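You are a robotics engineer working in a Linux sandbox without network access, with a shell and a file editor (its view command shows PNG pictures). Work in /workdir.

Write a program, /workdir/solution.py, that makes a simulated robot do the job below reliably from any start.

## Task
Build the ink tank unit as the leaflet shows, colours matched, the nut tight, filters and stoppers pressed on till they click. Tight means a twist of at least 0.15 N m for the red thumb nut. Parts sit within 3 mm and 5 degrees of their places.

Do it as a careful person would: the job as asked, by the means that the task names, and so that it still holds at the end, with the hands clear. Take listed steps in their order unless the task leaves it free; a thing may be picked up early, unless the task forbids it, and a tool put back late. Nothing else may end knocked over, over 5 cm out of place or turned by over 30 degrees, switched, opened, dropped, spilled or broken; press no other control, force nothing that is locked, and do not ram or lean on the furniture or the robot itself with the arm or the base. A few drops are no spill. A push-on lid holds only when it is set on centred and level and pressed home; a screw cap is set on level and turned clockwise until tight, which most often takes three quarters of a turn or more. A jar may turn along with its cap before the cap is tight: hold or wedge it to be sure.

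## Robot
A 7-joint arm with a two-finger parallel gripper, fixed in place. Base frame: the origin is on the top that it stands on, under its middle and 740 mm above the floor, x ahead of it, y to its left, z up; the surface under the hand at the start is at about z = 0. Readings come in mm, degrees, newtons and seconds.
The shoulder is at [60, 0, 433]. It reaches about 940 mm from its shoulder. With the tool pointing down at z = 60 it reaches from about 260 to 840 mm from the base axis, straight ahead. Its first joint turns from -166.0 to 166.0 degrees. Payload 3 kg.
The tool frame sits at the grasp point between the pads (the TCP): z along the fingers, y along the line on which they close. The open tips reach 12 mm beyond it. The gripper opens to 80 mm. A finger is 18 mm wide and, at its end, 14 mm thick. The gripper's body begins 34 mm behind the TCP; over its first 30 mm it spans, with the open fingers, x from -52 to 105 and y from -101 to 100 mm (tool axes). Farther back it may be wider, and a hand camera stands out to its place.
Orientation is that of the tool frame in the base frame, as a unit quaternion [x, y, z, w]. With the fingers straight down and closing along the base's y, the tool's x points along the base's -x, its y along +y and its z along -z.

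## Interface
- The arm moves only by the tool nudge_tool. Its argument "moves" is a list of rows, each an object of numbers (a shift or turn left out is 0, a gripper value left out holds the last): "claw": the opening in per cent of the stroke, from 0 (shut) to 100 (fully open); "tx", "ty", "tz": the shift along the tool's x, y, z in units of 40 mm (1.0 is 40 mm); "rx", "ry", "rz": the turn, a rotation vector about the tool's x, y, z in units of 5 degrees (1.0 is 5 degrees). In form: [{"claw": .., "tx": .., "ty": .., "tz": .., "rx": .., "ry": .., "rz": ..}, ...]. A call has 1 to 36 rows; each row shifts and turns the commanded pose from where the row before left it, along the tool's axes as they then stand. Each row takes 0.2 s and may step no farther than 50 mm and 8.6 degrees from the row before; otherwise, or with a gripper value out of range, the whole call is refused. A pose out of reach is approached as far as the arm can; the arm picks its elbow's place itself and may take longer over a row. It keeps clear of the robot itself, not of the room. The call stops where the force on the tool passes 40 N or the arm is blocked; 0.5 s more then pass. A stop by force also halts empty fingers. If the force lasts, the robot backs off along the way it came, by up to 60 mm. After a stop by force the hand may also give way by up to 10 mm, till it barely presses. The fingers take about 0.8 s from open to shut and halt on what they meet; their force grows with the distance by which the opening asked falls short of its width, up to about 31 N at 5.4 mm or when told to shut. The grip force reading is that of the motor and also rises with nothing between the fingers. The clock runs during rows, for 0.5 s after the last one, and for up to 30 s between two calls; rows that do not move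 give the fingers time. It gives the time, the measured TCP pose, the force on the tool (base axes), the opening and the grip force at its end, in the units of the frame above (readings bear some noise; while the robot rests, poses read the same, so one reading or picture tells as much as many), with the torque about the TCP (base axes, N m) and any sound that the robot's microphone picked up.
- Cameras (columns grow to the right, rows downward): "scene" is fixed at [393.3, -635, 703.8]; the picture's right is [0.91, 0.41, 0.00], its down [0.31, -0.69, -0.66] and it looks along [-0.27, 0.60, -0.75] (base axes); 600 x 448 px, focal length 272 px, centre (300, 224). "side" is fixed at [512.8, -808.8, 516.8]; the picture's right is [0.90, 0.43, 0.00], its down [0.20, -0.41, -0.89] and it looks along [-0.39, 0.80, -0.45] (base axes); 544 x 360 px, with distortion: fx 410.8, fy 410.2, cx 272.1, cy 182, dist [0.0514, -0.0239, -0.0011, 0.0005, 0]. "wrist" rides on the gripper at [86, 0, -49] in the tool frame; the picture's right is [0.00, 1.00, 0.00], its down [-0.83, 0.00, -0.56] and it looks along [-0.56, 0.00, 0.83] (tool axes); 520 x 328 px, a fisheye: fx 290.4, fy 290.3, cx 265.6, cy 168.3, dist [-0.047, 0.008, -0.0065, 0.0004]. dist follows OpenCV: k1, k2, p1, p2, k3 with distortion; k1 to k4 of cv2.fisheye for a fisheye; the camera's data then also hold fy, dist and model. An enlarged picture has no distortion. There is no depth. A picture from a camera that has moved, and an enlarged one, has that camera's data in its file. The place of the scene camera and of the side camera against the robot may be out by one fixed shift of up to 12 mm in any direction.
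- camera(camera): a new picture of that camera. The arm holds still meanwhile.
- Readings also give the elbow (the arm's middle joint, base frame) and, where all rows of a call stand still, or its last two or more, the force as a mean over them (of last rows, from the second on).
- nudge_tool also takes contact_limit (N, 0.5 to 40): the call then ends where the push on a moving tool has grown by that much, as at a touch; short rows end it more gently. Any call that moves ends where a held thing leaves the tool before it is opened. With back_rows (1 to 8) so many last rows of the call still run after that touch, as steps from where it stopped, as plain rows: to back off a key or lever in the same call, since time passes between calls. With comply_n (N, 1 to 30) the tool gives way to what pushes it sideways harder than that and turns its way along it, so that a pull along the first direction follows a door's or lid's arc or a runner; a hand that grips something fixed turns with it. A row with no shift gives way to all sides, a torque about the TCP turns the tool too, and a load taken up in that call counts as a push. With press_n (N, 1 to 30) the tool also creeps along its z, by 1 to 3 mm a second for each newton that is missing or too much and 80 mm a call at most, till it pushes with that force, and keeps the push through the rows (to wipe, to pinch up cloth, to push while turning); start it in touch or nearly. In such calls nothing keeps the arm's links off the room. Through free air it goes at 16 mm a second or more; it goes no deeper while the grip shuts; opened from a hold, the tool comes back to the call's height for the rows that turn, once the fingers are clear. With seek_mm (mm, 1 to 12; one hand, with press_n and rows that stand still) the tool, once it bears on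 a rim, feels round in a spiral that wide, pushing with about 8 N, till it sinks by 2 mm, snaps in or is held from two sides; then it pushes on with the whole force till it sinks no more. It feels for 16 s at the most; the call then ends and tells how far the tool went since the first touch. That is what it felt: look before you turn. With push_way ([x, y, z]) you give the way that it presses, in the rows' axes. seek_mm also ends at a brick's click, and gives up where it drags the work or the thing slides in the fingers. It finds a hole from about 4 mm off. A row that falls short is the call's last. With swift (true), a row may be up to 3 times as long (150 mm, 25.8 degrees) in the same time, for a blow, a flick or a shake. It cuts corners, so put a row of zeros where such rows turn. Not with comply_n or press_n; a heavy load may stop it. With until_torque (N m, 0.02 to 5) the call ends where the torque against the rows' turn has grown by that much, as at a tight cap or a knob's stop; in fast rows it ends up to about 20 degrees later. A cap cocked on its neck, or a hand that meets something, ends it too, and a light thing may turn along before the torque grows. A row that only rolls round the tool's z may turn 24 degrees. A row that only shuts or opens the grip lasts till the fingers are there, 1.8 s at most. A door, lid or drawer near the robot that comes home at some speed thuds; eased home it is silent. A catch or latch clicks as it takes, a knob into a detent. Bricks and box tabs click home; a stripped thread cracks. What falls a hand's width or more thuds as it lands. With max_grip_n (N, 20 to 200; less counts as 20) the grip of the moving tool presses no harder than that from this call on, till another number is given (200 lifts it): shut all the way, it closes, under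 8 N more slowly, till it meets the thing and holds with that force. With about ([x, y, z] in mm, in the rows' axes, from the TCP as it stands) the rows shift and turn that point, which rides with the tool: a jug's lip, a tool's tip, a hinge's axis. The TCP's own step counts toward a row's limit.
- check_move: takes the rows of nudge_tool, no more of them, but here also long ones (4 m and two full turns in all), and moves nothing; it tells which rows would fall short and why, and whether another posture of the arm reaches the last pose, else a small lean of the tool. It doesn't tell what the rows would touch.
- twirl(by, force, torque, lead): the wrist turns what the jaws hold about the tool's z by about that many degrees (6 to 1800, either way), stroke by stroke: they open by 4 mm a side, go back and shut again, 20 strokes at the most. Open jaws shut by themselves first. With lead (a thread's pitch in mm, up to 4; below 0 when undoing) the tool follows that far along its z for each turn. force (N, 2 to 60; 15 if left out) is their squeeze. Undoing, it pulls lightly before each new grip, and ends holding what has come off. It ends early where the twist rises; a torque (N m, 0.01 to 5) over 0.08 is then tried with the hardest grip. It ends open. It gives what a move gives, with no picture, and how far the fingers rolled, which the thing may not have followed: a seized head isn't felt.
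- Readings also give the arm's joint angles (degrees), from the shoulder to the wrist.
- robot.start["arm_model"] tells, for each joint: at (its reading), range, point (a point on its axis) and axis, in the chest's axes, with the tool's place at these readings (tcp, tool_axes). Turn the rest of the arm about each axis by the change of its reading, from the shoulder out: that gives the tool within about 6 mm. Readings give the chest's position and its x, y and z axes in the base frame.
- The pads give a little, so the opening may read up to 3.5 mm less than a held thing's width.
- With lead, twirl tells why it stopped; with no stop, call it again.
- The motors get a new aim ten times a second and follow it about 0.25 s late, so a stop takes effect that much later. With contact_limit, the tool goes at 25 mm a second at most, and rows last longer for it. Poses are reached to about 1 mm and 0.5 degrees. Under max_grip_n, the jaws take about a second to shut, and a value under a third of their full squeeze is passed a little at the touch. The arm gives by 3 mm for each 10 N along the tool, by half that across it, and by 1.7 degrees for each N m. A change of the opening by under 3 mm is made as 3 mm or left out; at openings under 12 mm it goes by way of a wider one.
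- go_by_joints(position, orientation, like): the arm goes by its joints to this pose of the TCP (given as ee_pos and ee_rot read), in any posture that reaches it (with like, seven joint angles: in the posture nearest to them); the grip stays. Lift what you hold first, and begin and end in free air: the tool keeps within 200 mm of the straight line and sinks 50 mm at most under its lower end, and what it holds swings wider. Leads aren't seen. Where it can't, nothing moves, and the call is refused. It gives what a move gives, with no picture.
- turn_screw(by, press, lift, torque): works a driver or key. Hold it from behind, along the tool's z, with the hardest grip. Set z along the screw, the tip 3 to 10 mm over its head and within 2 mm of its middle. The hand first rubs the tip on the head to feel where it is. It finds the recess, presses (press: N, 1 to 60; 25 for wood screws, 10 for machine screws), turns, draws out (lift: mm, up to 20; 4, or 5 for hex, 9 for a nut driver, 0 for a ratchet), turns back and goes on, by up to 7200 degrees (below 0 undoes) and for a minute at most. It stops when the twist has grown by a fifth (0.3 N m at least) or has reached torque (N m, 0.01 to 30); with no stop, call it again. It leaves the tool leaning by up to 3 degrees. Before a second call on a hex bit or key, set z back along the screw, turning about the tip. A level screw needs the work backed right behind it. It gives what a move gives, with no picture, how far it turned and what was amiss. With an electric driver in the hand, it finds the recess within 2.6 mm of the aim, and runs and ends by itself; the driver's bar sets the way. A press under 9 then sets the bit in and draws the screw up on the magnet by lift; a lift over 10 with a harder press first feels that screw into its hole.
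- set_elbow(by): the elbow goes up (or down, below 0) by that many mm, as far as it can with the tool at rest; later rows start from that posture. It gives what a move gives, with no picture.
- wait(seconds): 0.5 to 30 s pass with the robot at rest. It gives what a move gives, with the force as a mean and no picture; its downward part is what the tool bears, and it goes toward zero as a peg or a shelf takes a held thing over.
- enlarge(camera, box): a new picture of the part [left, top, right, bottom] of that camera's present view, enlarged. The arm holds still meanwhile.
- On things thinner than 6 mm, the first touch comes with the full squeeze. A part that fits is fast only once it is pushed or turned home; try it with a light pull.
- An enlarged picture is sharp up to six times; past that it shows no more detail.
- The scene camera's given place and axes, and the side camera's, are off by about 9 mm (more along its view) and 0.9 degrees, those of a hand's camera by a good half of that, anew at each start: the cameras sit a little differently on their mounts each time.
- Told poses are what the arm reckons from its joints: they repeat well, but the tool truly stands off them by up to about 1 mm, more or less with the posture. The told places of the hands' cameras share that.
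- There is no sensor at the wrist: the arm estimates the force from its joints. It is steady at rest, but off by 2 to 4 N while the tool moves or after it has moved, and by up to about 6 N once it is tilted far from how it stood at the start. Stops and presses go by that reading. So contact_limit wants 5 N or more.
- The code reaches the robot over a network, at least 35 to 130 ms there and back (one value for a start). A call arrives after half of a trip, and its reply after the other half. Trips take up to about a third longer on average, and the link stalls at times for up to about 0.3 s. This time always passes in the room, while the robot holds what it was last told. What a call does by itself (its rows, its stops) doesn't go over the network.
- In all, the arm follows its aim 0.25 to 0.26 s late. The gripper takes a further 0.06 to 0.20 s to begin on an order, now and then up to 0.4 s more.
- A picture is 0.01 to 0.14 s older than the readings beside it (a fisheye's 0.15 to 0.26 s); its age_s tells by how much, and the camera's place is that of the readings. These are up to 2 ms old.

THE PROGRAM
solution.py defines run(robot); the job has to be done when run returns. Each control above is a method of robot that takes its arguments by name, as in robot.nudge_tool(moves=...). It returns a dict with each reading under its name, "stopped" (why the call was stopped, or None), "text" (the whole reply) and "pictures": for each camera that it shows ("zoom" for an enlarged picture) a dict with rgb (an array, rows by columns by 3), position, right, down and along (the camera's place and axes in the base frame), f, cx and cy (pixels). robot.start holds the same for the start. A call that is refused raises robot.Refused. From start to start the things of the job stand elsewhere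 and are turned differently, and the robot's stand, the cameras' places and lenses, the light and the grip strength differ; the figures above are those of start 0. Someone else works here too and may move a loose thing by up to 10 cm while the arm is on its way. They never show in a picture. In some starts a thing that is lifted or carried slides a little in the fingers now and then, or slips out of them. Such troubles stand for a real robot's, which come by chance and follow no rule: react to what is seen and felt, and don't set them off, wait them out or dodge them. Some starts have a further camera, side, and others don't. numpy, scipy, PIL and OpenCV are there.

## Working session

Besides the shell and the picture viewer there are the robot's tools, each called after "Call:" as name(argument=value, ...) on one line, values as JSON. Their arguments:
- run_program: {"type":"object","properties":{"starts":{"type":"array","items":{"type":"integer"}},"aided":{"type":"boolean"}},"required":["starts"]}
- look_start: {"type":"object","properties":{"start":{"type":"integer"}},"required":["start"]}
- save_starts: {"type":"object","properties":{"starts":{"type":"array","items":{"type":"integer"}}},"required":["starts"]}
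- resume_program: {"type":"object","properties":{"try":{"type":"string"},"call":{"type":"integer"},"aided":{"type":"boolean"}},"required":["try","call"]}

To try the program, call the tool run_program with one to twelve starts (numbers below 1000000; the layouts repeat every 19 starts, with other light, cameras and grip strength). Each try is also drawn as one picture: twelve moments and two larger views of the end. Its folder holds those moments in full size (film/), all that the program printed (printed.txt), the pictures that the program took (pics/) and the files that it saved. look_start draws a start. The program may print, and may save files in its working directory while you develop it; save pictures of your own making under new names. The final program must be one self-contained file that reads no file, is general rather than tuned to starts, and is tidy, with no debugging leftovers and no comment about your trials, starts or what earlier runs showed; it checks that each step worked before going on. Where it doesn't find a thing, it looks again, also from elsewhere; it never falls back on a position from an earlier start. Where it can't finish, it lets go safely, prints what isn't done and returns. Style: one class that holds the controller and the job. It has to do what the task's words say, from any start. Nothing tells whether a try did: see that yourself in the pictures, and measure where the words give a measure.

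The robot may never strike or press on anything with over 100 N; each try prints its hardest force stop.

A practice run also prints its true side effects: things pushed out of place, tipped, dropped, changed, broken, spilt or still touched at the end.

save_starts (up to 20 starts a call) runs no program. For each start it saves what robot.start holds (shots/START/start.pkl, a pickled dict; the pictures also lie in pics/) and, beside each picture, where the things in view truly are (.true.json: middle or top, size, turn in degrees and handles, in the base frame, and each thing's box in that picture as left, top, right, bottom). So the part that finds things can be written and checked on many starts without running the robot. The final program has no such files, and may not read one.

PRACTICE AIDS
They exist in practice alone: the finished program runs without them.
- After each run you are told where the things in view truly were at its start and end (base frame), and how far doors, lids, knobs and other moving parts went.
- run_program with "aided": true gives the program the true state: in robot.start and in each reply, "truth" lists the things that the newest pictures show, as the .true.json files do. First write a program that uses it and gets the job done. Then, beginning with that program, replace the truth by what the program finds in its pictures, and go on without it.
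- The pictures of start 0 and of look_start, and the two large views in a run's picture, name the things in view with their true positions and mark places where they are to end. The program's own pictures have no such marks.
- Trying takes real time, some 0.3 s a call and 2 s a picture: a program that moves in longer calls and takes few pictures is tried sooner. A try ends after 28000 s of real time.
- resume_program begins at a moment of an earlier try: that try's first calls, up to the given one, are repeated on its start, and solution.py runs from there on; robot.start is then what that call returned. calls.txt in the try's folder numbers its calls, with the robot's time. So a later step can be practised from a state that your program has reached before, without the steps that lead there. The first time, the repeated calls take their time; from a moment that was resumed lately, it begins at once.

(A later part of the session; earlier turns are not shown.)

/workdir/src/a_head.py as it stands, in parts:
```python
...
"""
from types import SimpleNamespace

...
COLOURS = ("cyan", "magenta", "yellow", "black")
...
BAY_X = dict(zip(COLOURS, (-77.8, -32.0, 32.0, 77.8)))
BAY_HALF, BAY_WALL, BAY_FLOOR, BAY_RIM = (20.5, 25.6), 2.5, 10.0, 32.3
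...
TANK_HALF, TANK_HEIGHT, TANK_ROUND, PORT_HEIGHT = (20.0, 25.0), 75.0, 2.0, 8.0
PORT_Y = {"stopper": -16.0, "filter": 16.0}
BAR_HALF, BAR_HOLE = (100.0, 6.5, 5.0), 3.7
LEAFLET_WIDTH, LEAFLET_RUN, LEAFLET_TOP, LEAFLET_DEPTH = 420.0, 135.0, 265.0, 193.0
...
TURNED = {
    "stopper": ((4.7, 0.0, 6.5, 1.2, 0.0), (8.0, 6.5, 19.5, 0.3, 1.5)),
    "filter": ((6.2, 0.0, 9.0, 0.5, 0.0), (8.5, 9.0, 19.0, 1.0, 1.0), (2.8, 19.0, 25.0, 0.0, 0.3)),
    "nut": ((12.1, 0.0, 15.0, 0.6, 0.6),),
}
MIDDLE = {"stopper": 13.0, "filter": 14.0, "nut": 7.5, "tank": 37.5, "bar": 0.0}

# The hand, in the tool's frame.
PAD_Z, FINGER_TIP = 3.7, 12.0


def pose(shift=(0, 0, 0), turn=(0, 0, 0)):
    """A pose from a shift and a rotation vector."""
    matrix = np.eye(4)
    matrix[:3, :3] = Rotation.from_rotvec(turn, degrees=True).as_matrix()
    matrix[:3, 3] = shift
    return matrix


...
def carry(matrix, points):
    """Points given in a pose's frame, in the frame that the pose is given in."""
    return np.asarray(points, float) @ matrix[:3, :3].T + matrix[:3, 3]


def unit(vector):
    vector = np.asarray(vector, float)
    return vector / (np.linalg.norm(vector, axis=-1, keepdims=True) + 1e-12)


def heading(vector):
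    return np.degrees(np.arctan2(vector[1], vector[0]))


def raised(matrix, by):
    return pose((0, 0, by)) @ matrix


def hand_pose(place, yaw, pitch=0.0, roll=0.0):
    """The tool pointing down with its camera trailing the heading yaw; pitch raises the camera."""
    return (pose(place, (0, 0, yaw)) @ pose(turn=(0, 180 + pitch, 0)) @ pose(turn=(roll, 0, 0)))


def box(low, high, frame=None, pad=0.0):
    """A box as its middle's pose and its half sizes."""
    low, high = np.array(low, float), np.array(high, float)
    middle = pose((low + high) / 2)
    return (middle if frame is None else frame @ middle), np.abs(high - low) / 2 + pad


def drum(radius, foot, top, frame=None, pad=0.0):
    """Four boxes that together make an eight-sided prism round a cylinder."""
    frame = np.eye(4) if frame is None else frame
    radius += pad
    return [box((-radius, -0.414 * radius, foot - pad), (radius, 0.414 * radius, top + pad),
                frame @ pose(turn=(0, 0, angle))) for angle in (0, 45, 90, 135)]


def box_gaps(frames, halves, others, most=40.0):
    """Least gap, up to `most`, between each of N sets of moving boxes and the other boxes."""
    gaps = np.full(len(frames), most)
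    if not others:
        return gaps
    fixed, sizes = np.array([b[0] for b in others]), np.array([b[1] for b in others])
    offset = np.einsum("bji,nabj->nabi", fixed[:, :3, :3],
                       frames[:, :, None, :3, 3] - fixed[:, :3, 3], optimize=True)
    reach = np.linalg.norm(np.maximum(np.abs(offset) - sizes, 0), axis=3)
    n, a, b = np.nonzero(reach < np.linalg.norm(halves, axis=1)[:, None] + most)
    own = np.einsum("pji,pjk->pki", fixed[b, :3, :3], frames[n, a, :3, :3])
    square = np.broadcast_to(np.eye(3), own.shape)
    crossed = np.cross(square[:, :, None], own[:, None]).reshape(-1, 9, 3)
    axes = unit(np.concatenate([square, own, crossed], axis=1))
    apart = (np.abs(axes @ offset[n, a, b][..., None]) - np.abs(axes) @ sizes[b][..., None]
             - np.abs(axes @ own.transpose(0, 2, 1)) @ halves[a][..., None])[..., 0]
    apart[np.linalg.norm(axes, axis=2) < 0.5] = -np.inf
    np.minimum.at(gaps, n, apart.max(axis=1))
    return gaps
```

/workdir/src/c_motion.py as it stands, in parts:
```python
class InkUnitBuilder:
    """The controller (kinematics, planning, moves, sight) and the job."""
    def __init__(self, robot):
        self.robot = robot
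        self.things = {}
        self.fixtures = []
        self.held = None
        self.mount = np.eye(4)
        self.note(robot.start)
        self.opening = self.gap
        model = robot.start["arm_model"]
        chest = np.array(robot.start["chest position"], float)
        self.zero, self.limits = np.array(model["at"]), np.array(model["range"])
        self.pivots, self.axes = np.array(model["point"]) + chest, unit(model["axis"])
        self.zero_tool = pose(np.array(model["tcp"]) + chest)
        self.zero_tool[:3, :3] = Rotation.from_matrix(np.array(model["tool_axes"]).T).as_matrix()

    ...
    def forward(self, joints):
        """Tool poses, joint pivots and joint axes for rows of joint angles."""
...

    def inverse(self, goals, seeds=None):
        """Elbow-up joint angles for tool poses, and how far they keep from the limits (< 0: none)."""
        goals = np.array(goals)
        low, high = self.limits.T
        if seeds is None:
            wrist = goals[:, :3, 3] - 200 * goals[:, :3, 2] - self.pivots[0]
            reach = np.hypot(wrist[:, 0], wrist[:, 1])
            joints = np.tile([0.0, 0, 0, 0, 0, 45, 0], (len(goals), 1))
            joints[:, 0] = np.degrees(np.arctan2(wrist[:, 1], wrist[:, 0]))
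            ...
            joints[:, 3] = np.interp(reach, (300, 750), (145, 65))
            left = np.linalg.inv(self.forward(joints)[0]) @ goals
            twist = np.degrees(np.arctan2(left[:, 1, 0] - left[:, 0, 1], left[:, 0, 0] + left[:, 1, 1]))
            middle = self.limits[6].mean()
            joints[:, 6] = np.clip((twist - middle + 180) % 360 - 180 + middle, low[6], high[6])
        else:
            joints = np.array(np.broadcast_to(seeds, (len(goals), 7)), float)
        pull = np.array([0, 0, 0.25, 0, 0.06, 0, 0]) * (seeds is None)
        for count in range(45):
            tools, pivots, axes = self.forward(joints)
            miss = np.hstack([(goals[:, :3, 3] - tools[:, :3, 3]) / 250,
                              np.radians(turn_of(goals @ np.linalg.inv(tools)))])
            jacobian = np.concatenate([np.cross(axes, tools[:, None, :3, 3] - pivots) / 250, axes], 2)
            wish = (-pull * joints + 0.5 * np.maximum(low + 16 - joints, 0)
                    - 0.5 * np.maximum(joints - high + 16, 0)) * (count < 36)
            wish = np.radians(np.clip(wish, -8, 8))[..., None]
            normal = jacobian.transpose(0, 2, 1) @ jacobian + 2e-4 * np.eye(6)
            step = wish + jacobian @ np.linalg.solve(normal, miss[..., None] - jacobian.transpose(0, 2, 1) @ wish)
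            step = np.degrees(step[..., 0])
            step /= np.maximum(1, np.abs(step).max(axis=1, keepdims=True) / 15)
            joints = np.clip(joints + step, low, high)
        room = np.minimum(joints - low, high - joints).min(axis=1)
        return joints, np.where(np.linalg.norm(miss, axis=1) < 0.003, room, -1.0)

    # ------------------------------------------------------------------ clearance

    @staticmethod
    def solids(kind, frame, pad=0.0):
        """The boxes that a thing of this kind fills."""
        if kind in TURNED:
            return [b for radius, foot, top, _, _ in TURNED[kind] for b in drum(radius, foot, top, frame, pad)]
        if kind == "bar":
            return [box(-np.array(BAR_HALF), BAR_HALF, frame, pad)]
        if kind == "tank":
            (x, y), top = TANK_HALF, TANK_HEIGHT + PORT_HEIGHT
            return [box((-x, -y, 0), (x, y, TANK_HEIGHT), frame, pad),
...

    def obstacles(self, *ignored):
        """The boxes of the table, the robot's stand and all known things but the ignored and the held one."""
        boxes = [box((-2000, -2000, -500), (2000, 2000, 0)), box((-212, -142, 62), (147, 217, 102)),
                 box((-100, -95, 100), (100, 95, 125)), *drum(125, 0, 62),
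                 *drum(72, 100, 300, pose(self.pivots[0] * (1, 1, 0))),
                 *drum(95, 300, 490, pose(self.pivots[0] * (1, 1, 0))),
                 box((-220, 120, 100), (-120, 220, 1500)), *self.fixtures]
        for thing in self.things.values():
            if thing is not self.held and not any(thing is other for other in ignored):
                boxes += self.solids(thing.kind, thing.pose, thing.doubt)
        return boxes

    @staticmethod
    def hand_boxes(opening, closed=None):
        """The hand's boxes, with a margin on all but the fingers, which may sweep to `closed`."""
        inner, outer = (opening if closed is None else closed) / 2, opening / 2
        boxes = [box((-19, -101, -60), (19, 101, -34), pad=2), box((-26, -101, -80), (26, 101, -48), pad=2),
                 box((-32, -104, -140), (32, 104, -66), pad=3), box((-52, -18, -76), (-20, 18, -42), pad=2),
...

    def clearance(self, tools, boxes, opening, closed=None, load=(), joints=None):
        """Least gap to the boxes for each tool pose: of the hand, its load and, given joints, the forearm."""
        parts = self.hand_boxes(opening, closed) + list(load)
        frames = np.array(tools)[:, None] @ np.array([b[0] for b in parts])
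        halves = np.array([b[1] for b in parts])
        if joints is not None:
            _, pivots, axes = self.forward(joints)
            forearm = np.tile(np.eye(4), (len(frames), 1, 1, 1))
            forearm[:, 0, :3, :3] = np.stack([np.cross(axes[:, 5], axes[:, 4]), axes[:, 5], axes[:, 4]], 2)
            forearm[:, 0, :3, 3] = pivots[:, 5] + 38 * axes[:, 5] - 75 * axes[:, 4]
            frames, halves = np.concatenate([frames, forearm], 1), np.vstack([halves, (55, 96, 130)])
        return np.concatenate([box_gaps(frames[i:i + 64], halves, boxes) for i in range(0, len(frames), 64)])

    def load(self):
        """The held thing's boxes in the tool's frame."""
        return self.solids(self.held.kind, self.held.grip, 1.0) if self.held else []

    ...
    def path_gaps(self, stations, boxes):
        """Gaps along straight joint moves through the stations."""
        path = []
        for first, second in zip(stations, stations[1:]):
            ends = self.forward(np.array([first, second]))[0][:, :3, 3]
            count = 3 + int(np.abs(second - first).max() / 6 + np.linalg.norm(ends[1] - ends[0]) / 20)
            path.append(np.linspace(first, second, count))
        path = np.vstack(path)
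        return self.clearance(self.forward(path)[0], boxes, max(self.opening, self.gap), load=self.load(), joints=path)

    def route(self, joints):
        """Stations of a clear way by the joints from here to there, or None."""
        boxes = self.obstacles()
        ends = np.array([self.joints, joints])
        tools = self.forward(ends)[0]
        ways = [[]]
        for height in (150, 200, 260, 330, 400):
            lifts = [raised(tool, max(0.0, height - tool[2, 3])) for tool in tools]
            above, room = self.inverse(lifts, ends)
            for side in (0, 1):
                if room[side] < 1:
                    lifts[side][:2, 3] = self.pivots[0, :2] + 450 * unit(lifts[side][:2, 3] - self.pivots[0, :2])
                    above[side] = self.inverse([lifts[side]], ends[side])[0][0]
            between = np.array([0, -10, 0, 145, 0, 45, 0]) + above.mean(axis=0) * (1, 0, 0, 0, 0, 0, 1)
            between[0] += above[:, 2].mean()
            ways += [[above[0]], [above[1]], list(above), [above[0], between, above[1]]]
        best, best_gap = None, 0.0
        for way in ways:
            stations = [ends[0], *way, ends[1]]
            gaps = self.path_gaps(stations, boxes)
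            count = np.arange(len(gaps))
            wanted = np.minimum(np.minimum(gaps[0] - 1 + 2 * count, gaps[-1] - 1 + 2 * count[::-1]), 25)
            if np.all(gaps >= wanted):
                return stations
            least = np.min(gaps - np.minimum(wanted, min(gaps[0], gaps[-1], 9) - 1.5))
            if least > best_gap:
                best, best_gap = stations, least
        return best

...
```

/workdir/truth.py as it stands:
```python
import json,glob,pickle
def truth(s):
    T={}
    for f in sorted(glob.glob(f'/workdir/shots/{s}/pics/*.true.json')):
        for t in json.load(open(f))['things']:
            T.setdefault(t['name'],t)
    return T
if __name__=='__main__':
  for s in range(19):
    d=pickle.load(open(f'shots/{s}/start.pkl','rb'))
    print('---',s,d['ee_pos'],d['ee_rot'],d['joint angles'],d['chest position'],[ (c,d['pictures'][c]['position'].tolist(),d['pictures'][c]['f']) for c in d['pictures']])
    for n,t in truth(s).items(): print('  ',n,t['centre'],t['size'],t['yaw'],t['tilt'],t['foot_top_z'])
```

View /tmp/a.png

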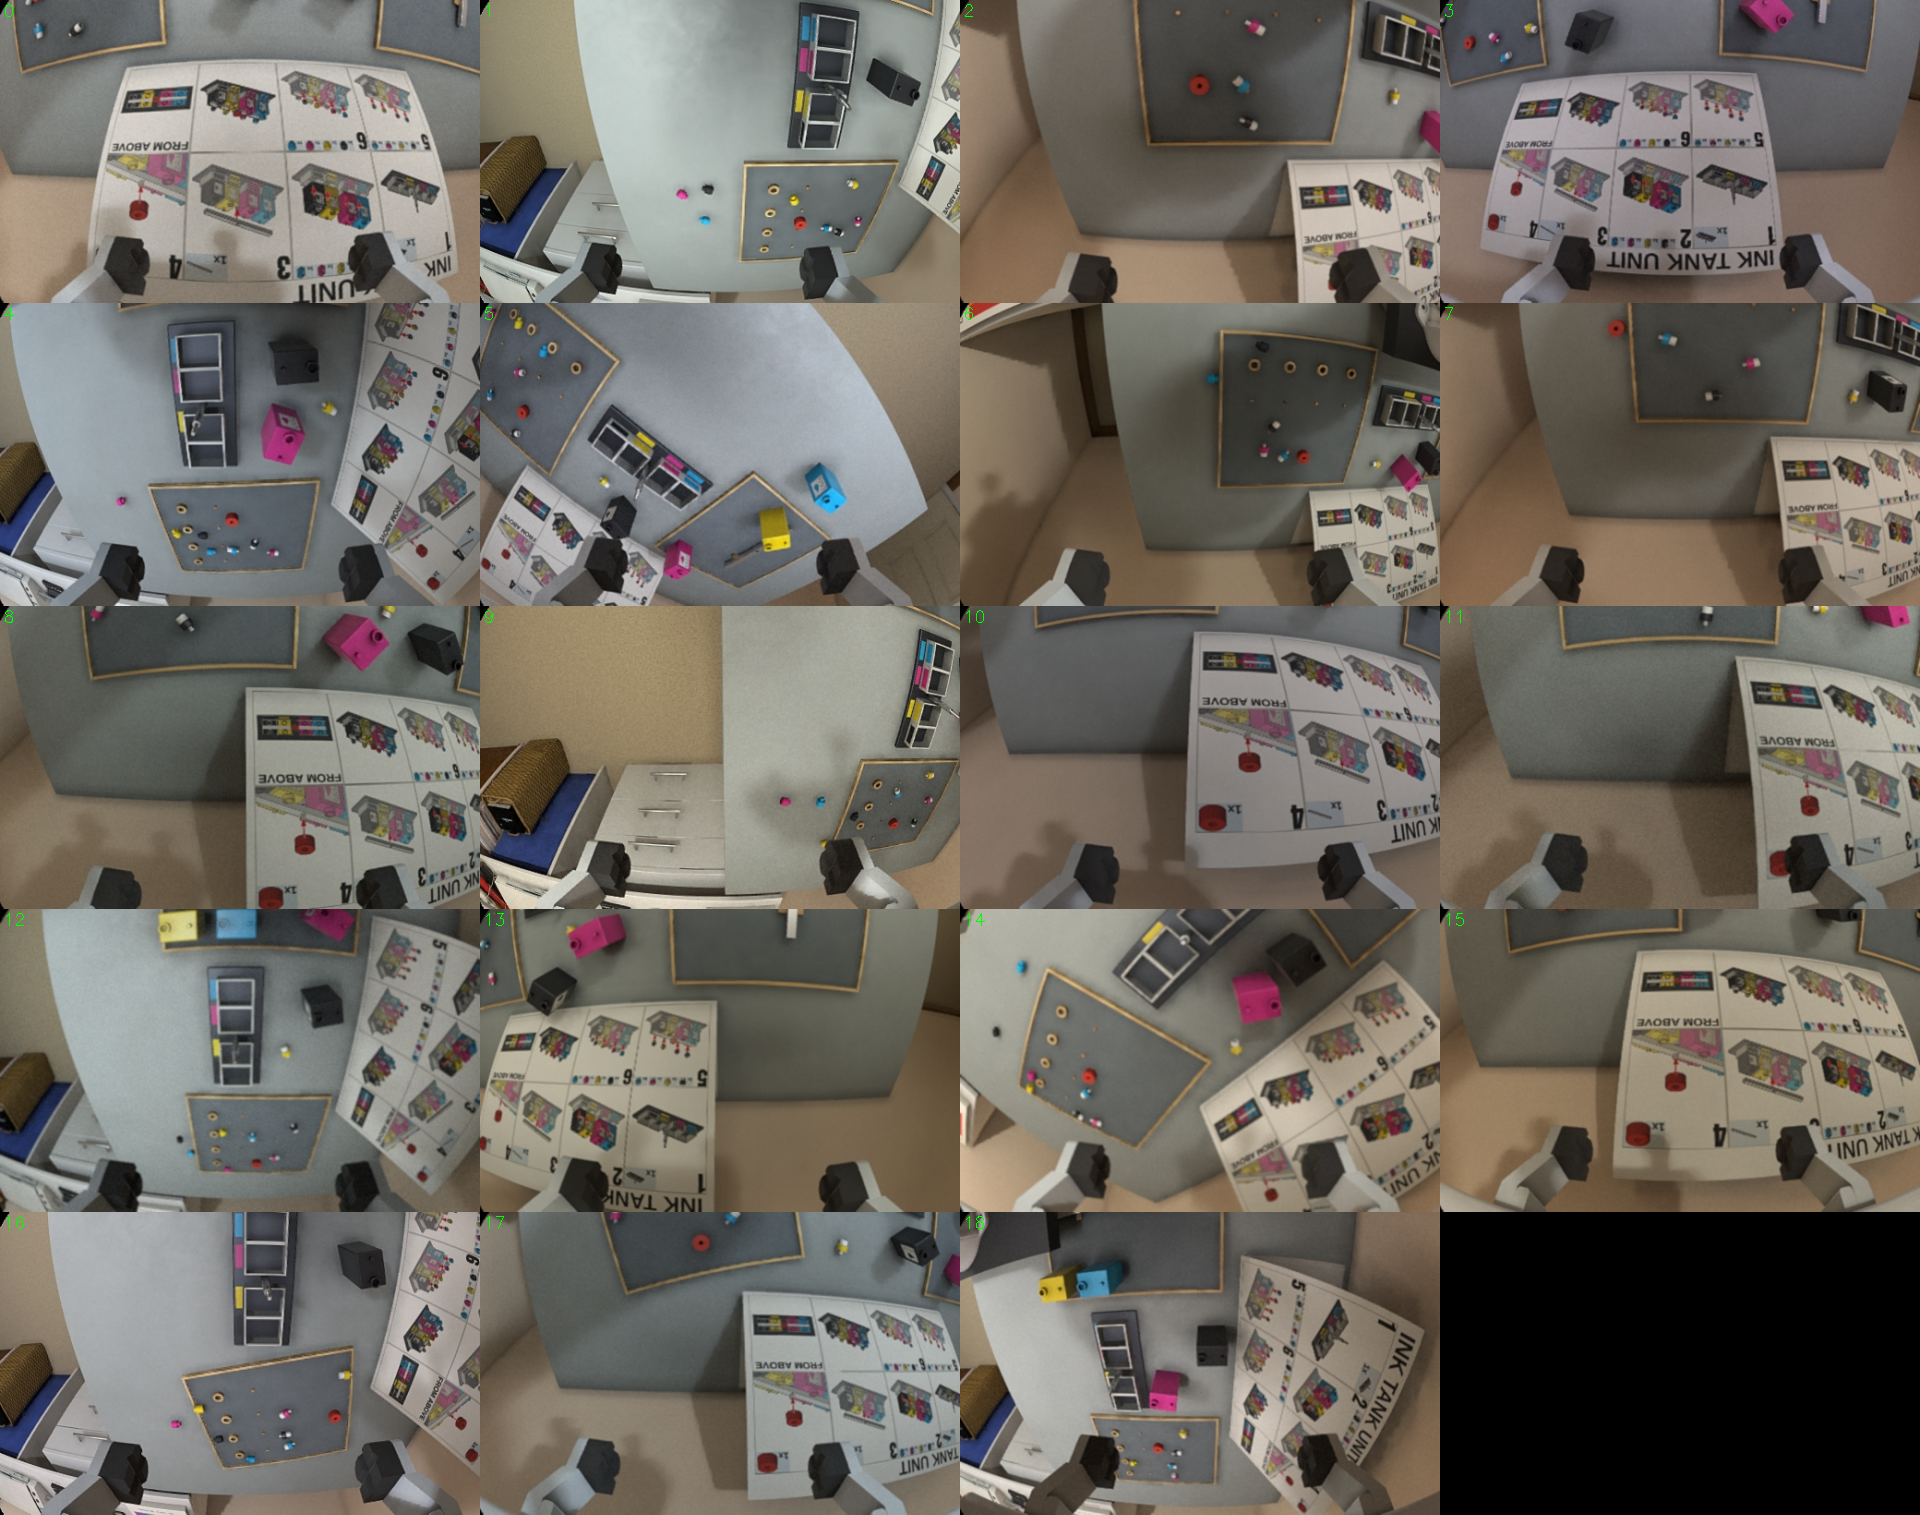

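```bash
cd /workdir && python3 - <<'EOF'
s=open('src/a_head.py').read()
s=s.replace('''MIDDLE = {"stopper": 13.0, "filter": 14.0, "nut": 7.5, "tank": 37.5, "bar": 0.0}
''','''MIDDLE = {"stopper": 11.0, "filter": 13.0, "nut": 7.5, "tank": 37.5, "bar": 0.0}

# For each kind of part: the heights along it at which the pads may take it, how far above its seat
# it first meets the unit, and the height above its seat from which it is sighted in.
GRIP_AT = {"stopper": (13, 15, 17, 19), "filter": (14, 16, 18, 20), "nut": (11.3,), "tank": (66, 71), "bar": (1,)}
ENTRY = {"stopper": 6.5, "filter": 8.0, "nut": 10.0, "tank": 22.3, "bar": 20.0}
HOVER = {"stopper": 35.0, "filter": 35.0, "nut": 40.0, "tank": 100.0, "bar": 55.0}
''')
s=s.replace('''def pose(shift''','''class Trouble(Exception):
    """A step did not go as planned."""


def pose(shift''',1)
s=s.replace('''def hand_pose(''','''def spun(matrix, step):
    """The pose turned about its own z by all multiples of the step."""
    return np.array([matrix @ pose(turn=(0, 0, angle)) for angle in range(0, 360, step)])


def hand_pose(''',1)
s=s.replace('''def box_gaps(''','''def corners(boxes):
    signs = np.array([(x, y, z) for x in (-1, 1) for y in (-1, 1) for z in (-1, 1)])
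    return np.vstack([carry(frame, signs * half) for frame, half in boxes])


def box_gaps(''',1)
s=s.replace('''    if not others:
        return gaps''','''    if not others or not len(frames):
        return gaps''')
open('src/a_head.py','w').write(s)

s=open('src/c_motion.py').read()
a=s.index('    def inverse('); b=s.index('        for count in range(45):')
s=s[:a]+'''    def inverse(self, goals, seeds, tidy=False):
        """Joint angles near the seeds for tool poses, and how far they keep from the limits (< 0: none)."""
        goals = np.array(goals)
        low, high = self.limits.T
        joints = np.array(np.broadcast_to(seeds, (len(goals), 7)), float)
        pull = np.array([0, 0, 0.25, 0, 0.06, 0, 0]) * tidy
'''+s[b:]
s=s.replace('''        for count in range(45):''','''        for count in range(40 if tidy else 14):''')
s=s.replace('''(count < 36)''','''(tidy and count < 32)''')
s=s.replace('''    # ------------------------------------------------------------------ clearance
''','''    def postures(self, goals):
        """Elbow-up joint angles for tool poses, and how far they keep from the limits (< 0: none)."""
        goals = np.array(goals)
        joints, room = np.zeros((len(goals), 7)), np.full(len(goals), -1.0)
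        for swivel in (0, 40, -40):
            todo = np.flatnonzero(room < 8)
            if not len(todo):
                break
            wrist = goals[todo, :3, 3] - 200 * goals[todo, :3, 2] - self.pivots[0]
            reach = np.hypot(wrist[:, 0], wrist[:, 1])
            seeds = np.tile([0.0, 0, swivel, 0, 0, 45, 0], (len(todo), 1))
            seeds[:, 0] = np.degrees(np.arctan2(wrist[:, 1], wrist[:, 0])) - 0.8 * swivel
            seeds[:, 1] = np.interp(reach, (300, 750), (10, 60))
            seeds[:, 3] = np.interp(reach, (300, 750), (145, 65))
            left = np.linalg.inv(self.forward(seeds)[0]) @ goals[todo]
            twist = np.degrees(np.arctan2(left[:, 1, 0] - left[:, 0, 1], left[:, 0, 0] + left[:, 1, 1]))
            middle = self.limits[6].mean()
            seeds[:, 6] = np.clip((twist - middle + 180) % 360 - 180 + middle, *self.limits[6])
            found, spare = self.inverse(goals[todo], seeds, tidy=True)
            better = (spare > room[todo] + 1) & (np.abs(found[:, 2]) < 70) & (np.abs(found[:, 4]) < 110)
            joints[todo[better]], room[todo[better]] = found[better], spare[better]
        return joints, room

    # ------------------------------------------------------------------ clearance
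''')
a=s.index('    def obstacles('); b=s.index('    @staticmethod\n    def hand_boxes')
s=s[:a]+'''    def obstacles(self, *ignored):
        """The boxes of the robot's stand, the trays' woodwork and all things but the ignored and the held one."""
        boxes = [box((-212, -142, 62), (147, 217, 102)), box((-100, -95, 100), (100, 95, 125)),
                 box((-220, 120, 100), (-120, 220, 1500)), *drum(125, 0, 62),
                 *drum(72, 100, 300, pose(self.pivots[0] * (1, 1, 0))),
                 *drum(95, 300, 490, pose(self.pivots[0] * (1, 1, 0))), *self.woodwork]
        for thing in self.things.values():
            if thing.pose is not None and thing is not self.held and all(thing is not i for i in ignored):
                boxes += self.solids(thing.kind, thing.pose, thing.doubt)
        return boxes

    def floor_at(self, place):
        """The height of the table or the tray under a place."""
        return max(frame[2, 3] + half[2] for frame, half in self.floors
                   if np.all(np.abs(carry(np.linalg.inv(frame), (*place[:2], 0))[:2]) < half[:2]))

'''+s[b:]
s=s.replace('''        self.fixtures = []
''','''        self.floors = [box((-3000, -3000, -500), (3000, 3000, 0))]
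        self.woodwork = []
''')
s=s.replace('''        frames = np.array(tools)[:, None] @''','''        frames = np.reshape(tools, (-1, 1, 4, 4)) @''')
s=s.replace('''        return np.concatenate([box_gaps(frames[i:i + 64], halves, boxes) for i in range(0, len(frames), 64)])''',
'''        return np.concatenate([box_gaps(part, halves, boxes, most)
                               for part in np.array_split(frames, 1 + len(frames) // 48)])''')
s=s.replace("closed=None, load=(), joints=None):","closed=None, load=(), joints=None, most=25.0):")
s=s.replace('''        boxes = self.obstacles()
        ends''','''        boxes = self.obstacles() + self.floors
        ends''')
open('src/c_motion.py','w').write(s)
EOF
cat > src/g_plan.py <<'EOF'

    # ------------------------------------------------------------------ planning

    def ways_down(self, tools, boxes, opening, rise, closed=None, load=()):
        """For tool poses that are come at from `rise` above: the joints up there, and a cost (inf: barred)."""
        joints, costs = np.zeros((len(tools), 7)), np.full(len(tools), np.inf)
        gaps = np.where(self.clearance(tools, self.floors, opening, closed, most=1.0) > 0, 8.0, 0.0)
        for lift in [height for height in (0, 4, 10, 20, 40, 70) if height < rise] + [rise]:
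            free = gaps > 0
            gaps[free] = np.minimum(gaps[free], self.clearance(
                raised(tools[free], lift), boxes, opening, None if lift else closed, load, most=8.0))
        free = np.flatnonzero(gaps > 0)
        if len(free):
            low, low_room = self.postures(tools[free])
            joints[free], high_room = self.inverse(raised(tools[free], rise), low)
            room = np.minimum(low_room, high_room)
            arm = np.minimum(self.arm_clearance(low, boxes), self.arm_clearance(joints[free], boxes))
            cost = 6 / (gaps[free] + 1) + 30 / np.maximum(room, 1) + np.abs(low[:, 2]) / 30 + 10 / np.maximum(arm, 1)
            costs[free] = np.where((room > 3) & (arm > 0), cost, np.inf)
        return joints, costs

    def grasps(self, thing):
        """Ways to take a thing where it lies: the tool's pose, the thing's width there and a cost."""
        across, along = thing.pose[:3, 1], thing.pose[:3, 2]
        if thing.kind == "tank":
            faces = [(across, 2 * TANK_HALF[1], 0), (thing.pose[:3, 0], 2 * TANK_HALF[0], 0)]
        elif thing.kind == "bar":
            faces = [(across, 2 * BAR_HALF[1], 0), (along, 2 * BAR_HALF[2], 0)]
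        else:
            width, length = 2 * max(part[0] for part in TURNED[thing.kind]), TURNED[thing.kind][-1][2]
            faces = [(frame[:3, 1], width, 0) for frame in spun(thing.pose, 15)[:12]]
            if abs(along[2]) < 0.8:
                faces = [(across, width, 0), (along, length, 3)]
        found = []
        for normal, width, penalty in faces:
            if abs(normal[2]) > 0.3:
                continue
            lengthwise = penalty > 0
            rolls = thing.kind in TURNED and abs(along[2]) < 0.8
            heights = [width / 2] if lengthwise else GRIP_AT[thing.kind]
            skews = [(0, 0)] + [(yaw, roll) for yaw in (-20, 0, 20) for roll in (-10, 0, 10) if yaw or roll] * rolls
            for (rank, height), side, pitch, (skew, roll) in product(enumerate(heights), (90, -90), PITCHES, skews):
                if rank and (skew or roll):
                    continue
                tool = hand_pose((0, 0, 0), heading(normal) + side + skew, pitch, roll)
                tool[:3, 3] = carry(thing.pose, (0, 0, height)) - PAD_Z * tool[:3, 2]
                opening = width + SLACK + 0.3 * abs(skew)
                lowest = carry(tool, corners(self.hand_boxes(opening)[-6:]))[:, 2].min()
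                tool = raised(tool, max(0.0, self.floor_at(tool[:3, 3]) + 1.0 - lowest))
                found.append((tool, width, opening, penalty + 0.5 * rank + abs(pitch) / 25 + abs(skew) / 5 + abs(roll) / 4))
        return [np.array(column) for column in zip(*found)] if found else [np.zeros((0, 4, 4))] + [np.zeros(0)] * 3

    def takes(self, thing, wanted=None):
        """The grasps that the arm can make, cheapest first; `wanted` picks among the thing's poses in the tool."""
        tools, widths, openings, costs = self.grasps(thing)
        grips = np.linalg.inv(tools) @ thing.pose
        chosen = np.ones(len(tools), bool) if wanted is None else wanted(grips)
        found = []
        for opening, width in set(zip(openings[chosen], widths[chosen])):
            some = np.flatnonzero(chosen & (openings == opening) & (widths == width))
            joints, extra = self.ways_down(tools[some], self.obstacles(thing), opening, APPROACH, closed=width)
            found += [SimpleNamespace(grip=grips[i], width=width, opening=opening, joints=above, cost=costs[i] + cost)
                      for i, above, cost in zip(some, joints, extra) if cost < np.inf]
        return sorted(found, key=lambda take: take.cost)

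    def seat(self, thing):
        """The pose that a part has in the finished unit."""
        top = BAY_FLOOR + TANK_HEIGHT
        if thing.kind in PORT_Y:
            sunk = TANK_HEIGHT + PORT_HEIGHT - ENTRY[thing.kind]
            return self.things[f"{thing.colour} tank"].pose @ pose((0, PORT_Y[thing.kind], sunk))
        return self.holder.pose @ pose({"tank": (BAY_X.get(thing.colour, 0), 0, BAY_FLOOR),
                                        "bar": (0, 0, top + BAR_HALF[2]),
                                        "nut": (0, 0, top + 2 * BAR_HALF[2])}[thing.kind])

    @staticmethod
    def fit_grips(kind, grips):
        """Which of a part's poses in the tool allow it to be set into the unit."""
        square = np.abs(grips[:, 1, 1 if kind in ("tank", "bar") else 2])
        lean = np.degrees(np.arccos(np.clip(-grips[:, 2, 2], -1, 1)))
        if kind in ("tank", "bar"):
            return (square > 0.99) & (lean < (48 if kind == "tank" else 25))
        return (square < 0.1) & (lean < (3 if kind == "nut" else 48))

    def setting(self, thing, grip, width):
        """The cheapest way to set a part, held so, on its seat: its pose there, the joints above and a cost."""
        goals = spun(self.seat(thing), {"tank": 360, "bar": 180}.get(thing.kind, 15))
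        tools = goals @ np.linalg.inv(grip)
        boxes = self.obstacles(thing, self.things.get(f"{thing.colour} tank") if thing.kind == "tank" else None)
        short = 3.0 * (thing.kind in PORT_Y)
        joints, costs = self.ways_down(raised(tools, short), boxes, width + RELEASE, HOVER[thing.kind] - short, closed=width)
        if short:
            costs += 2.0 * (self.clearance(tools, boxes, width, most=1.0) < 0.5)
        if thing.kind == "nut":
            costs += np.abs(joints[:, 6] - self.limits[6].mean() + 70) / 20
        best = np.argmin(costs)
        return SimpleNamespace(goal=goals[best], joints=joints[best], cost=costs[best])

    def direct_take(self, thing):
        """The best grasp with which the part can go straight into the unit, or None."""
        best, least = None, np.inf
        for take in self.takes(thing, lambda grips: self.fit_grips(thing.kind, grips)):
            if take.cost < least:
                cost = take.cost + self.setting(thing, take.grip, take.width).cost
                if cost < least:
                    best, least = take, cost
        return best

    def free_spots(self, thing):
        """Clear places on the table or in a tray, between the things that stand there."""
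        holder, leaflet = self.holder.pose, self.things["leaflet"].pose
        outline = np.vstack([corners(self.floors[1:] + self.solids("holder", holder)),
                             carry(leaflet, [(x * LEAFLET_WIDTH / 2, 0, 0) for x in (-1, 1)])])
        outline = cv2.convexHull(outline[:, :2].astype(np.float32))
        radius = {"bar": 110, "tank": 50}.get(thing.kind, 32)
        spots = [(*spot[:2], self.floor_at(spot))
                 for spot in carry(holder, list(product(range(-440, 441, 40), range(-120, 201, 40), [0])))
                 if cv2.pointPolygonTest(outline, (spot[0], spot[1]), True) > 30]
        frames = np.array([[pose(np.add(spot, (0, 0, 61)))] for spot in spots])
        gaps = box_gaps(frames, np.array([(radius, radius, 60.0)]), self.obstacles(thing), most=60.0)
        chosen = []
        for index in np.argsort(-gaps):
            if gaps[index] > 0 and all(np.linalg.norm(np.subtract(spots[index], spot)) > 70 for spot in chosen):
                chosen.append(spots[index])
        return chosen[:14]

    def resting_poses(self, thing):
        """Poses on clear places from which the part could be taken straight into the unit, with costs."""
        lying = thing.kind in PORT_Y and thing.pose[2, 2] < 0.8
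        attitude = pose(turn=(0, 90 * lying, 0)) @ pose((0, 0, -MIDDLE[thing.kind]))
        attitude = raised(attitude, -corners(self.solids(thing.kind, attitude))[:, 2].min())
        goals = np.array([frame @ attitude for spot in self.free_spots(thing) for frame in spun(pose(spot), 30)])
        if not len(goals):
            return goals, np.zeros(0)
        tools, widths, openings, costs = self.grasps(SimpleNamespace(kind=thing.kind, pose=goals[0]))
        grips = np.linalg.inv(tools) @ goals[0]
        for best in sorted(np.flatnonzero(self.fit_grips(thing.kind, grips)), key=lambda index: costs[index]):
            if self.setting(thing, grips[best], widths[best]).cost < np.inf:
                costs = self.ways_down(raised(goals @ np.linalg.inv(grips[best]), 0.5), self.obstacles(thing),
                                       openings[best], APPROACH)[1]
                return goals[costs < np.inf], costs[costs < np.inf]
        return goals[:0], np.zeros(0)

    def laying(self, thing, grip, width, goals, costs):
        """The cheapest way to lay a part, held so, at one of the goals: its pose there, the joints above, a cost."""
        options = []
        for tilt in (0, 16, -16):
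            tools = goals @ np.linalg.inv(grip)
            tools = tools @ pose(turn=(0, tilt, 0))
            drop = [self.floor_at(goal[:3, 3]) - corners(self.solids(thing.kind, tool @ grip))[:, 2].min()
                    for goal, tool in zip(goals, tools)]
            tools[:, 2, 3] += np.array(drop) + 1.0
            upright = np.flatnonzero(tools[:, 2, 2] < -0.6)
            joints, extra = self.ways_down(tools[upright], self.obstacles(thing), width + RELEASE, APPROACH)
            options += [SimpleNamespace(goal=tools[i] @ grip, joints=above, cost=costs[i] + cost)
                        for i, above, cost in zip(upright, joints, extra) if cost < np.inf]
            if options:
                return min(options, key=lambda option: option.cost)
        return None

    def roundabout_take(self, thing):
        """A grasp with which the part can be laid down again where it is better to take, and those places."""
        goals, costs = self.resting_poses(thing)
        if len(goals):
            for take in self.takes(thing)[:40]:
                if self.laying(thing, take.grip, take.width, goals, costs):
                    return take, goals, costs
        raise Trouble(f"I find no way to take the {thing.name}")
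EOF
python3 - <<'EOF'
s=open('/workdir/src/a_head.py').read()
s=s.replace("PAD_Z, FINGER_TIP = 3.7, 12.0\n","""PAD_Z, FINGER_TIP = 3.7, 12.0
PITCHES = (-26, -14, 0, 14, 28, 38, 44, 48, 52)
SLACK, RELEASE, APPROACH = 8.0, 5.0, 40.0
""")
s=s.replace("from types import","from itertools import product\nfrom types import")
open('/workdir/src/a_head.py','w').write(s)
s=open('/workdir/src/c_motion.py').read()
a=s.index('    def clearance('); b=s.index('    def load(')
s=s[:a]+'''    def clearance(self, tools, boxes, opening, closed=None, load=(), most=25.0):
        """Least gap between the boxes and the hand with its load, for each tool pose."""
        parts = self.hand_boxes(opening, closed) + list(load)
        frames = np.reshape(tools, (-1, 1, 4, 4)) @ np.array([part[0] for part in parts])
        return box_gaps(frames, np.array([part[1] for part in parts]), boxes, most)

    def arm_clearance(self, joints, boxes):
        """Least gap between the boxes and the forearm, which bulges to one side at the wrist, for each posture."""
        _, pivots, axes = self.forward(joints)
        frames = np.tile(np.eye(4), (len(joints), 1, 1, 1))
        frames[:, 0, :3, :3] = np.stack([np.cross(axes[:, 5], axes[:, 4]), axes[:, 5], axes[:, 4]], 2)
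        frames[:, 0, :3, 3] = pivots[:, 5] + 38 * axes[:, 5] - 75 * axes[:, 4]
        return box_gaps(frames, np.array([(52.0, 94.0, 126.0)]), boxes + self.floors, 25.0)

'''+s[b:]
s=s.replace('''        return self.clearance(self.forward(path)[0], boxes, max(self.opening, self.gap), load=self.load(), joints=path)''',
'''        return np.minimum(self.clearance(self.forward(path)[0], boxes, self.gap, load=self.load()),
                          self.arm_clearance(path, boxes))''')
open('/workdir/src/c_motion.py','w').write(s)
s=open('/workdir/src/a_head.py').read()
s=s.replace('''        return gaps
    fixed, sizes = np.array([b[0] for b in others]), np.array([b[1] for b in others])
    offset = np.einsum("bji,nabj->nabi", fixed[:, :3, :3],
                       frames[:, :, None, :3, 3] - fixed[:, :3, 3], optimize=True)
    reach = np.linalg.norm(np.maximum(np.abs(offset) - sizes, 0), axis=3)
    n, a, b = np.nonzero(reach < np.linalg.norm(halves, axis=1)[:, None] + most)
''','''        return gaps
    if len(frames) > 32:
        return np.concatenate([box_gaps(part, halves, others, most) for part in np.array_split(frames, 2)])
    fixed, sizes = np.array([b[0] for b in others]), np.array([b[1] for b in others])
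    spans = np.einsum("naij,aj->nai", np.abs(frames[..., :3, :3]), halves) + most
    extents = np.einsum("bij,bj->bi", np.abs(fixed[:, :3, :3]), sizes)
    middles = frames[..., :3, 3]
    near = np.all((fixed[:, :3, 3] - extents < (middles + spans).max(axis=(0, 1)))
                  & (fixed[:, :3, 3] + extents > (middles - spans).min(axis=(0, 1))), axis=1)
    fixed, sizes, extents = fixed[near], sizes[near], extents[near]
    offset = middles[:, :, None] - fixed[:, :3, 3]
    n, a, b = np.nonzero(np.all(np.abs(offset) < spans[:, :, None] + extents, axis=3))
    offset = np.einsum("pji,pj->pi", fixed[b, :3, :3], offset[n, a, b])
''')
s=s.replace("offset[n, a, b][..., None]) - np","offset[..., None]) - np")
s=s.replace("np.minimum.at(gaps, n, apart.max(axis=1))","np.minimum.at(gaps, n, apart.max(axis=1, initial=-np.inf))")
open('/workdir/src/a_head.py','w').write(s)
EOF
cat > dev/x1.py <<'EOF'

import time,pickle
np.set_printoptions(precision=2,suppress=True,linewidth=150)
def truth_pose(t):
    n=t['name']; c=np.array(t['centre'],float); col=n.split()[0]
    if n=='ink tank holder': return 'holder','holder',None,pose((c[0],c[1],0),(0,0,t['yaw']))
    if n.endswith('ink tank'): return col+' tank','tank',col,pose((c[0],c[1],t['foot_top_z'][0]),(0,0,t['yaw']))
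    if n=='clamp bar': return 'clamp bar','bar',None,pose(c,(0,0,t['yaw']))
    if n=='red thumb nut': return 'thumb nut','nut','red',pose((c[0],c[1],t['foot_top_z'][0]))
    if 'leaflet' in n: return 'leaflet','leaflet',None,pose((c[0],c[1],0),(0,0,t['yaw']))@pose((0,-96.5,0))
    if 'tray' in n: return None
    k=n.split()[-1]; L=TURNED[k][-1][2]
    return col+' '+k,k,col,pose(c,(0,0,t['yaw']+180))@pose(turn=(0,t['tilt'],0))@pose((0,0,-L/2))
def truth_things(b,truth):
    for t in truth:
        r=truth_pose(t)
        if r is None: continue
        key,k,col,T=r
        if key in b.things: b.things[key].pose=T
        else: b.things[key]=SimpleNamespace(name=key,kind=k,colour=col,pose=T,doubt=0.5,grip=None,done=False)
    b.holder=b.things['holder']
    if 'leaflet' not in b.things: b.things['leaflet']=SimpleNamespace(name='leaflet',kind='leaflet',colour=None,pose=b.holder.pose@pose((0,224,0)),doubt=.5)
def nominal_trays(b):
    for x in (-290,290):
        F=b.holder.pose@pose((x,40,0)); b.floors.append(box((-145,-155,0),(145,155,6),F))
        b.woodwork+=[box((-145,-155,0),(-139,155,15),F),box((139,-155,0),(145,155,15),F),box((-145,-155,0),(145,-149,15),F),box((-145,149,0),(145,155,15),F)]
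def say(b,tag,r):
    extra=[l for l in r['text'].split('\n') if not l.startswith(('time','ee_','force','ft_','finger','gripper','joint','elbow','chest'))]
    print(tag,b.tool[:3,3],'F',b.force,'M',r['ft_torque'],'gap',b.gap,r['gripper_force'],extra)
EOF
cat > dev/off.py <<'EOF'
import sys,pickle,glob
sys.path.insert(0,'/workdir'); sys.path.insert(0,'/workdir/dev')
exec(''.join(open(f).read() for f in sorted(glob.glob('/workdir/src/[a-y]_*.py')))+open('/workdir/dev/x1.py').read())
from truth import truth
class R: pass
def builder(s):
    r=R(); r.start=pickle.load(open(f'/workdir/shots/{s}/start.pkl','rb')); return InkUnitBuilder(r)
EOF
cat > dev/p1.py <<'EOF'
exec(open('/workdir/dev/off.py').read())
for s in eval(sys.argv[1]):
    b=builder(s); truth_things(b,list(truth(s).values())); nominal_trays(b); print('---',s,b.holder.pose[:2,3])
    for grp in ([c+' tank' for c in COLOURS],['clamp bar'],['thumb nut'],[c+' filter' for c in COLOURS],[c+' stopper' for c in COLOURS]):
        todo=[b.things[n] for n in grp if n in b.things]
        while todo:
            t0=time.time()
            for t in todo:
                take=b.direct_take(t)
                if take: break
            tag='direct'
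            if not take:
                t=todo[0]; tag='ROUND'
                try:
                    take,goals,costs=b.roundabout_take(t); L=b.laying(t,take.grip,take.width,goals,costs)
                    T=t.pose@np.linalg.inv(take.grip); tag+=' from %s w%.0f lean %.0f cost %.1f to %s'%(t.pose[:3,3],take.width,np.degrees(np.arccos(-T[2,2])),take.cost,L.goal[:3,3])
                    t.pose=raised(L.goal,-1); take=b.direct_take(t)
                except Trouble as e: print('!!!!',e,t.pose[:3,3]); take=None
            if take:
                S=b.setting(t,take.grip,take.width); T=t.pose@np.linalg.inv(take.grip); P=np.linalg.inv(b.holder.pose)@S.goal@np.linalg.inv(take.grip)
                print('%-16s'%t.name,tag,'take %.1f lean %.0f'%(take.cost,np.degrees(np.arccos(-T[2,2]))),'set %.1f yaw %.0f z %.0f'%(S.cost,heading(-P[:3,0]),P[2,3]),S.joints.round(),'%.1fs'%(time.time()-t0))
            else: print('FAIL',t.name,tag)
            t.pose=b.seat(t); todo=[u for u in todo if u is not t]
EOF
python3 dev/p1.py "[0,4]"
```

```text
--- 0 [266.  50.]
cyan tank        direct take 7.7 lean 44 set 3.6 yaw -180 z 84 [ 53.   4.  -5. 161. -34.  56. -12.] 0.5s
!!!! I find no way to take the magenta tank [359. 147.   0.]
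FAIL magenta tank ROUND
!!!! I find no way to take the yellow tank [195. 240.   6.]
FAIL yellow tank ROUND
!!!! I find no way to take the black tank [365.  27.   0.]
FAIL black tank ROUND
!!!! I find no way to take the clamp bar [286. 360.  19.]
FAIL clamp bar ROUNDTraceback (most recent call last):
  File "/workdir/dev/p1.py", line 9, in <module>
    take=b.direct_take(t)
  File "<string>", line 491, in direct_take
  File "<string>", line 444, in takes
  File "<string>", line 430, in grasps
TypeError: can't multiply sequence by non-int of type 'numpy.bool'
```

```bash
cd /workdir && sed -i 's/rolls = thing.kind in TURNED and abs(along\[2\]) < 0.8/rolls = int(thing.kind in TURNED and abs(along[2]) < 0.8)/' src/g_plan.py && cat > /tmp/t.py <<'EOF'
exec(open('/workdir/dev/off.py').read())
s=0
b=builder(s); truth_things(b,list(truth(s).values())); nominal_trays(b)
t=b.things['black tank']
tools,w,o,c=b.grasps(t); print(len(tools))
print(b.clearance(tools,b.floors,58,50,most=1.0))
print(b.clearance(tools,b.obstacles(t),58,50,most=8.0))
print(b.postures(tools)[1])
for k in b.takes(t)[:5]: print(k.cost,k.width,k.grip, b.setting(t,k.grip,k.width).cost)
EOF
python3 /tmp/t.py
```

```text
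72
[1. 1. 1. 1. 1. 1. 1. 1. 1. 1. 1. 1. 1. 1. 1. 1. 1. 1. 1. 1. 1. 1. 1. 1. 1. 1. 1. 1. 1. 1. 1. 1. 1. 1. 1. 1. 1. 1. 1. 1. 1. 1. 1. 1. 1. 1. 1. 1. 1.
 1. 1. 1. 1. 1. 1. 1. 1. 1. 1. 1. 1. 1. 1. 1. 1. 1. 1. 1. 1. 1. 1. 1.]
[-10.54  -6.49   3.8    8.     8.     8.     8.     3.35  -1.54   8.     8.     3.8   -6.49 -10.54 -10.54 -10.54 -10.54 -10.54 -10.37  -4.94   3.8
   8.     8.     8.     8.     7.07   2.4    8.     8.     3.8   -4.94 -10.54 -10.54 -10.54 -10.54 -10.54   2.07   4.8    4.8    8.     8.     8.
   2.41 -13.05 -27.92   8.     8.     8.     8.     8.     4.24  -1.58  -4.54  -9.21   2.07   4.8    6.59   8.     8.     8.     4.68 -10.78 -25.65
   8.     8.     8.     8.     8.     5.09   2.02  -1.2   -5.27]
[ 4.78  7.85  9.87 14.22 22.45 27.7  31.17 33.6  36.12 19.06  8.87 10.64  7.92  3.64  8.1   8.84  9.32 19.38  3.5   7.73  9.36 13.91 22.08 27.31
 30.77 33.19 35.7  19.09  8.57 10.14  7.34  4.21  7.89  8.14  8.64 18.73 -1.    0.33  9.87 15.73 24.15 30.67 34.85 37.73 40.67 22.92 15.73  9.87
  0.   -1.   -1.   -1.   -1.   -1.   -1.    0.71  9.36 15.37 23.79 30.31 34.48 37.35 40.28 22.56 15.38  9.36  0.71 -1.   -1.   -1.   -1.   -1.  ]
3.8186660322885353 40.0 [[  0.    -0.88   0.47 -30.99]
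 [ -1.     0.     0.     0.  ]
 [  0.    -0.47  -0.88  61.97]
 [  0.     0.     0.     1.  ]] 10.516580744841624
3.82590629863676 40.0 [[ -0.    -0.79   0.62 -40.63]
 [ -1.     0.     0.     0.  ]
 [  0.    -0.62  -0.79  55.71]
 [  0.     0.     0.     1.  ]] 4.060804313763314
3.847221758184121 40.0 [[ 0.    0.9  -0.44 28.93]
 [ 1.   -0.    0.    0.  ]
 [-0.   -0.44 -0.9  63.02]
 [ 0.    0.    0.    1.  ]] inf
4.0769638673785815 50.0 [[  0.79  -0.     0.62 -40.63]
 [  0.    -1.     0.     0.  ]
 [  0.62   0.    -0.79  55.71]
 [  0.     0.     0.     1.  ]] inf
4.124786003935762 50.0 [[  0.88   0.     0.47 -30.99]
 [  0.    -1.     0.     0.  ]
 [  0.47   0.    -0.88  61.97]
 [  0.     0.     0.     1.  ]] inf
```

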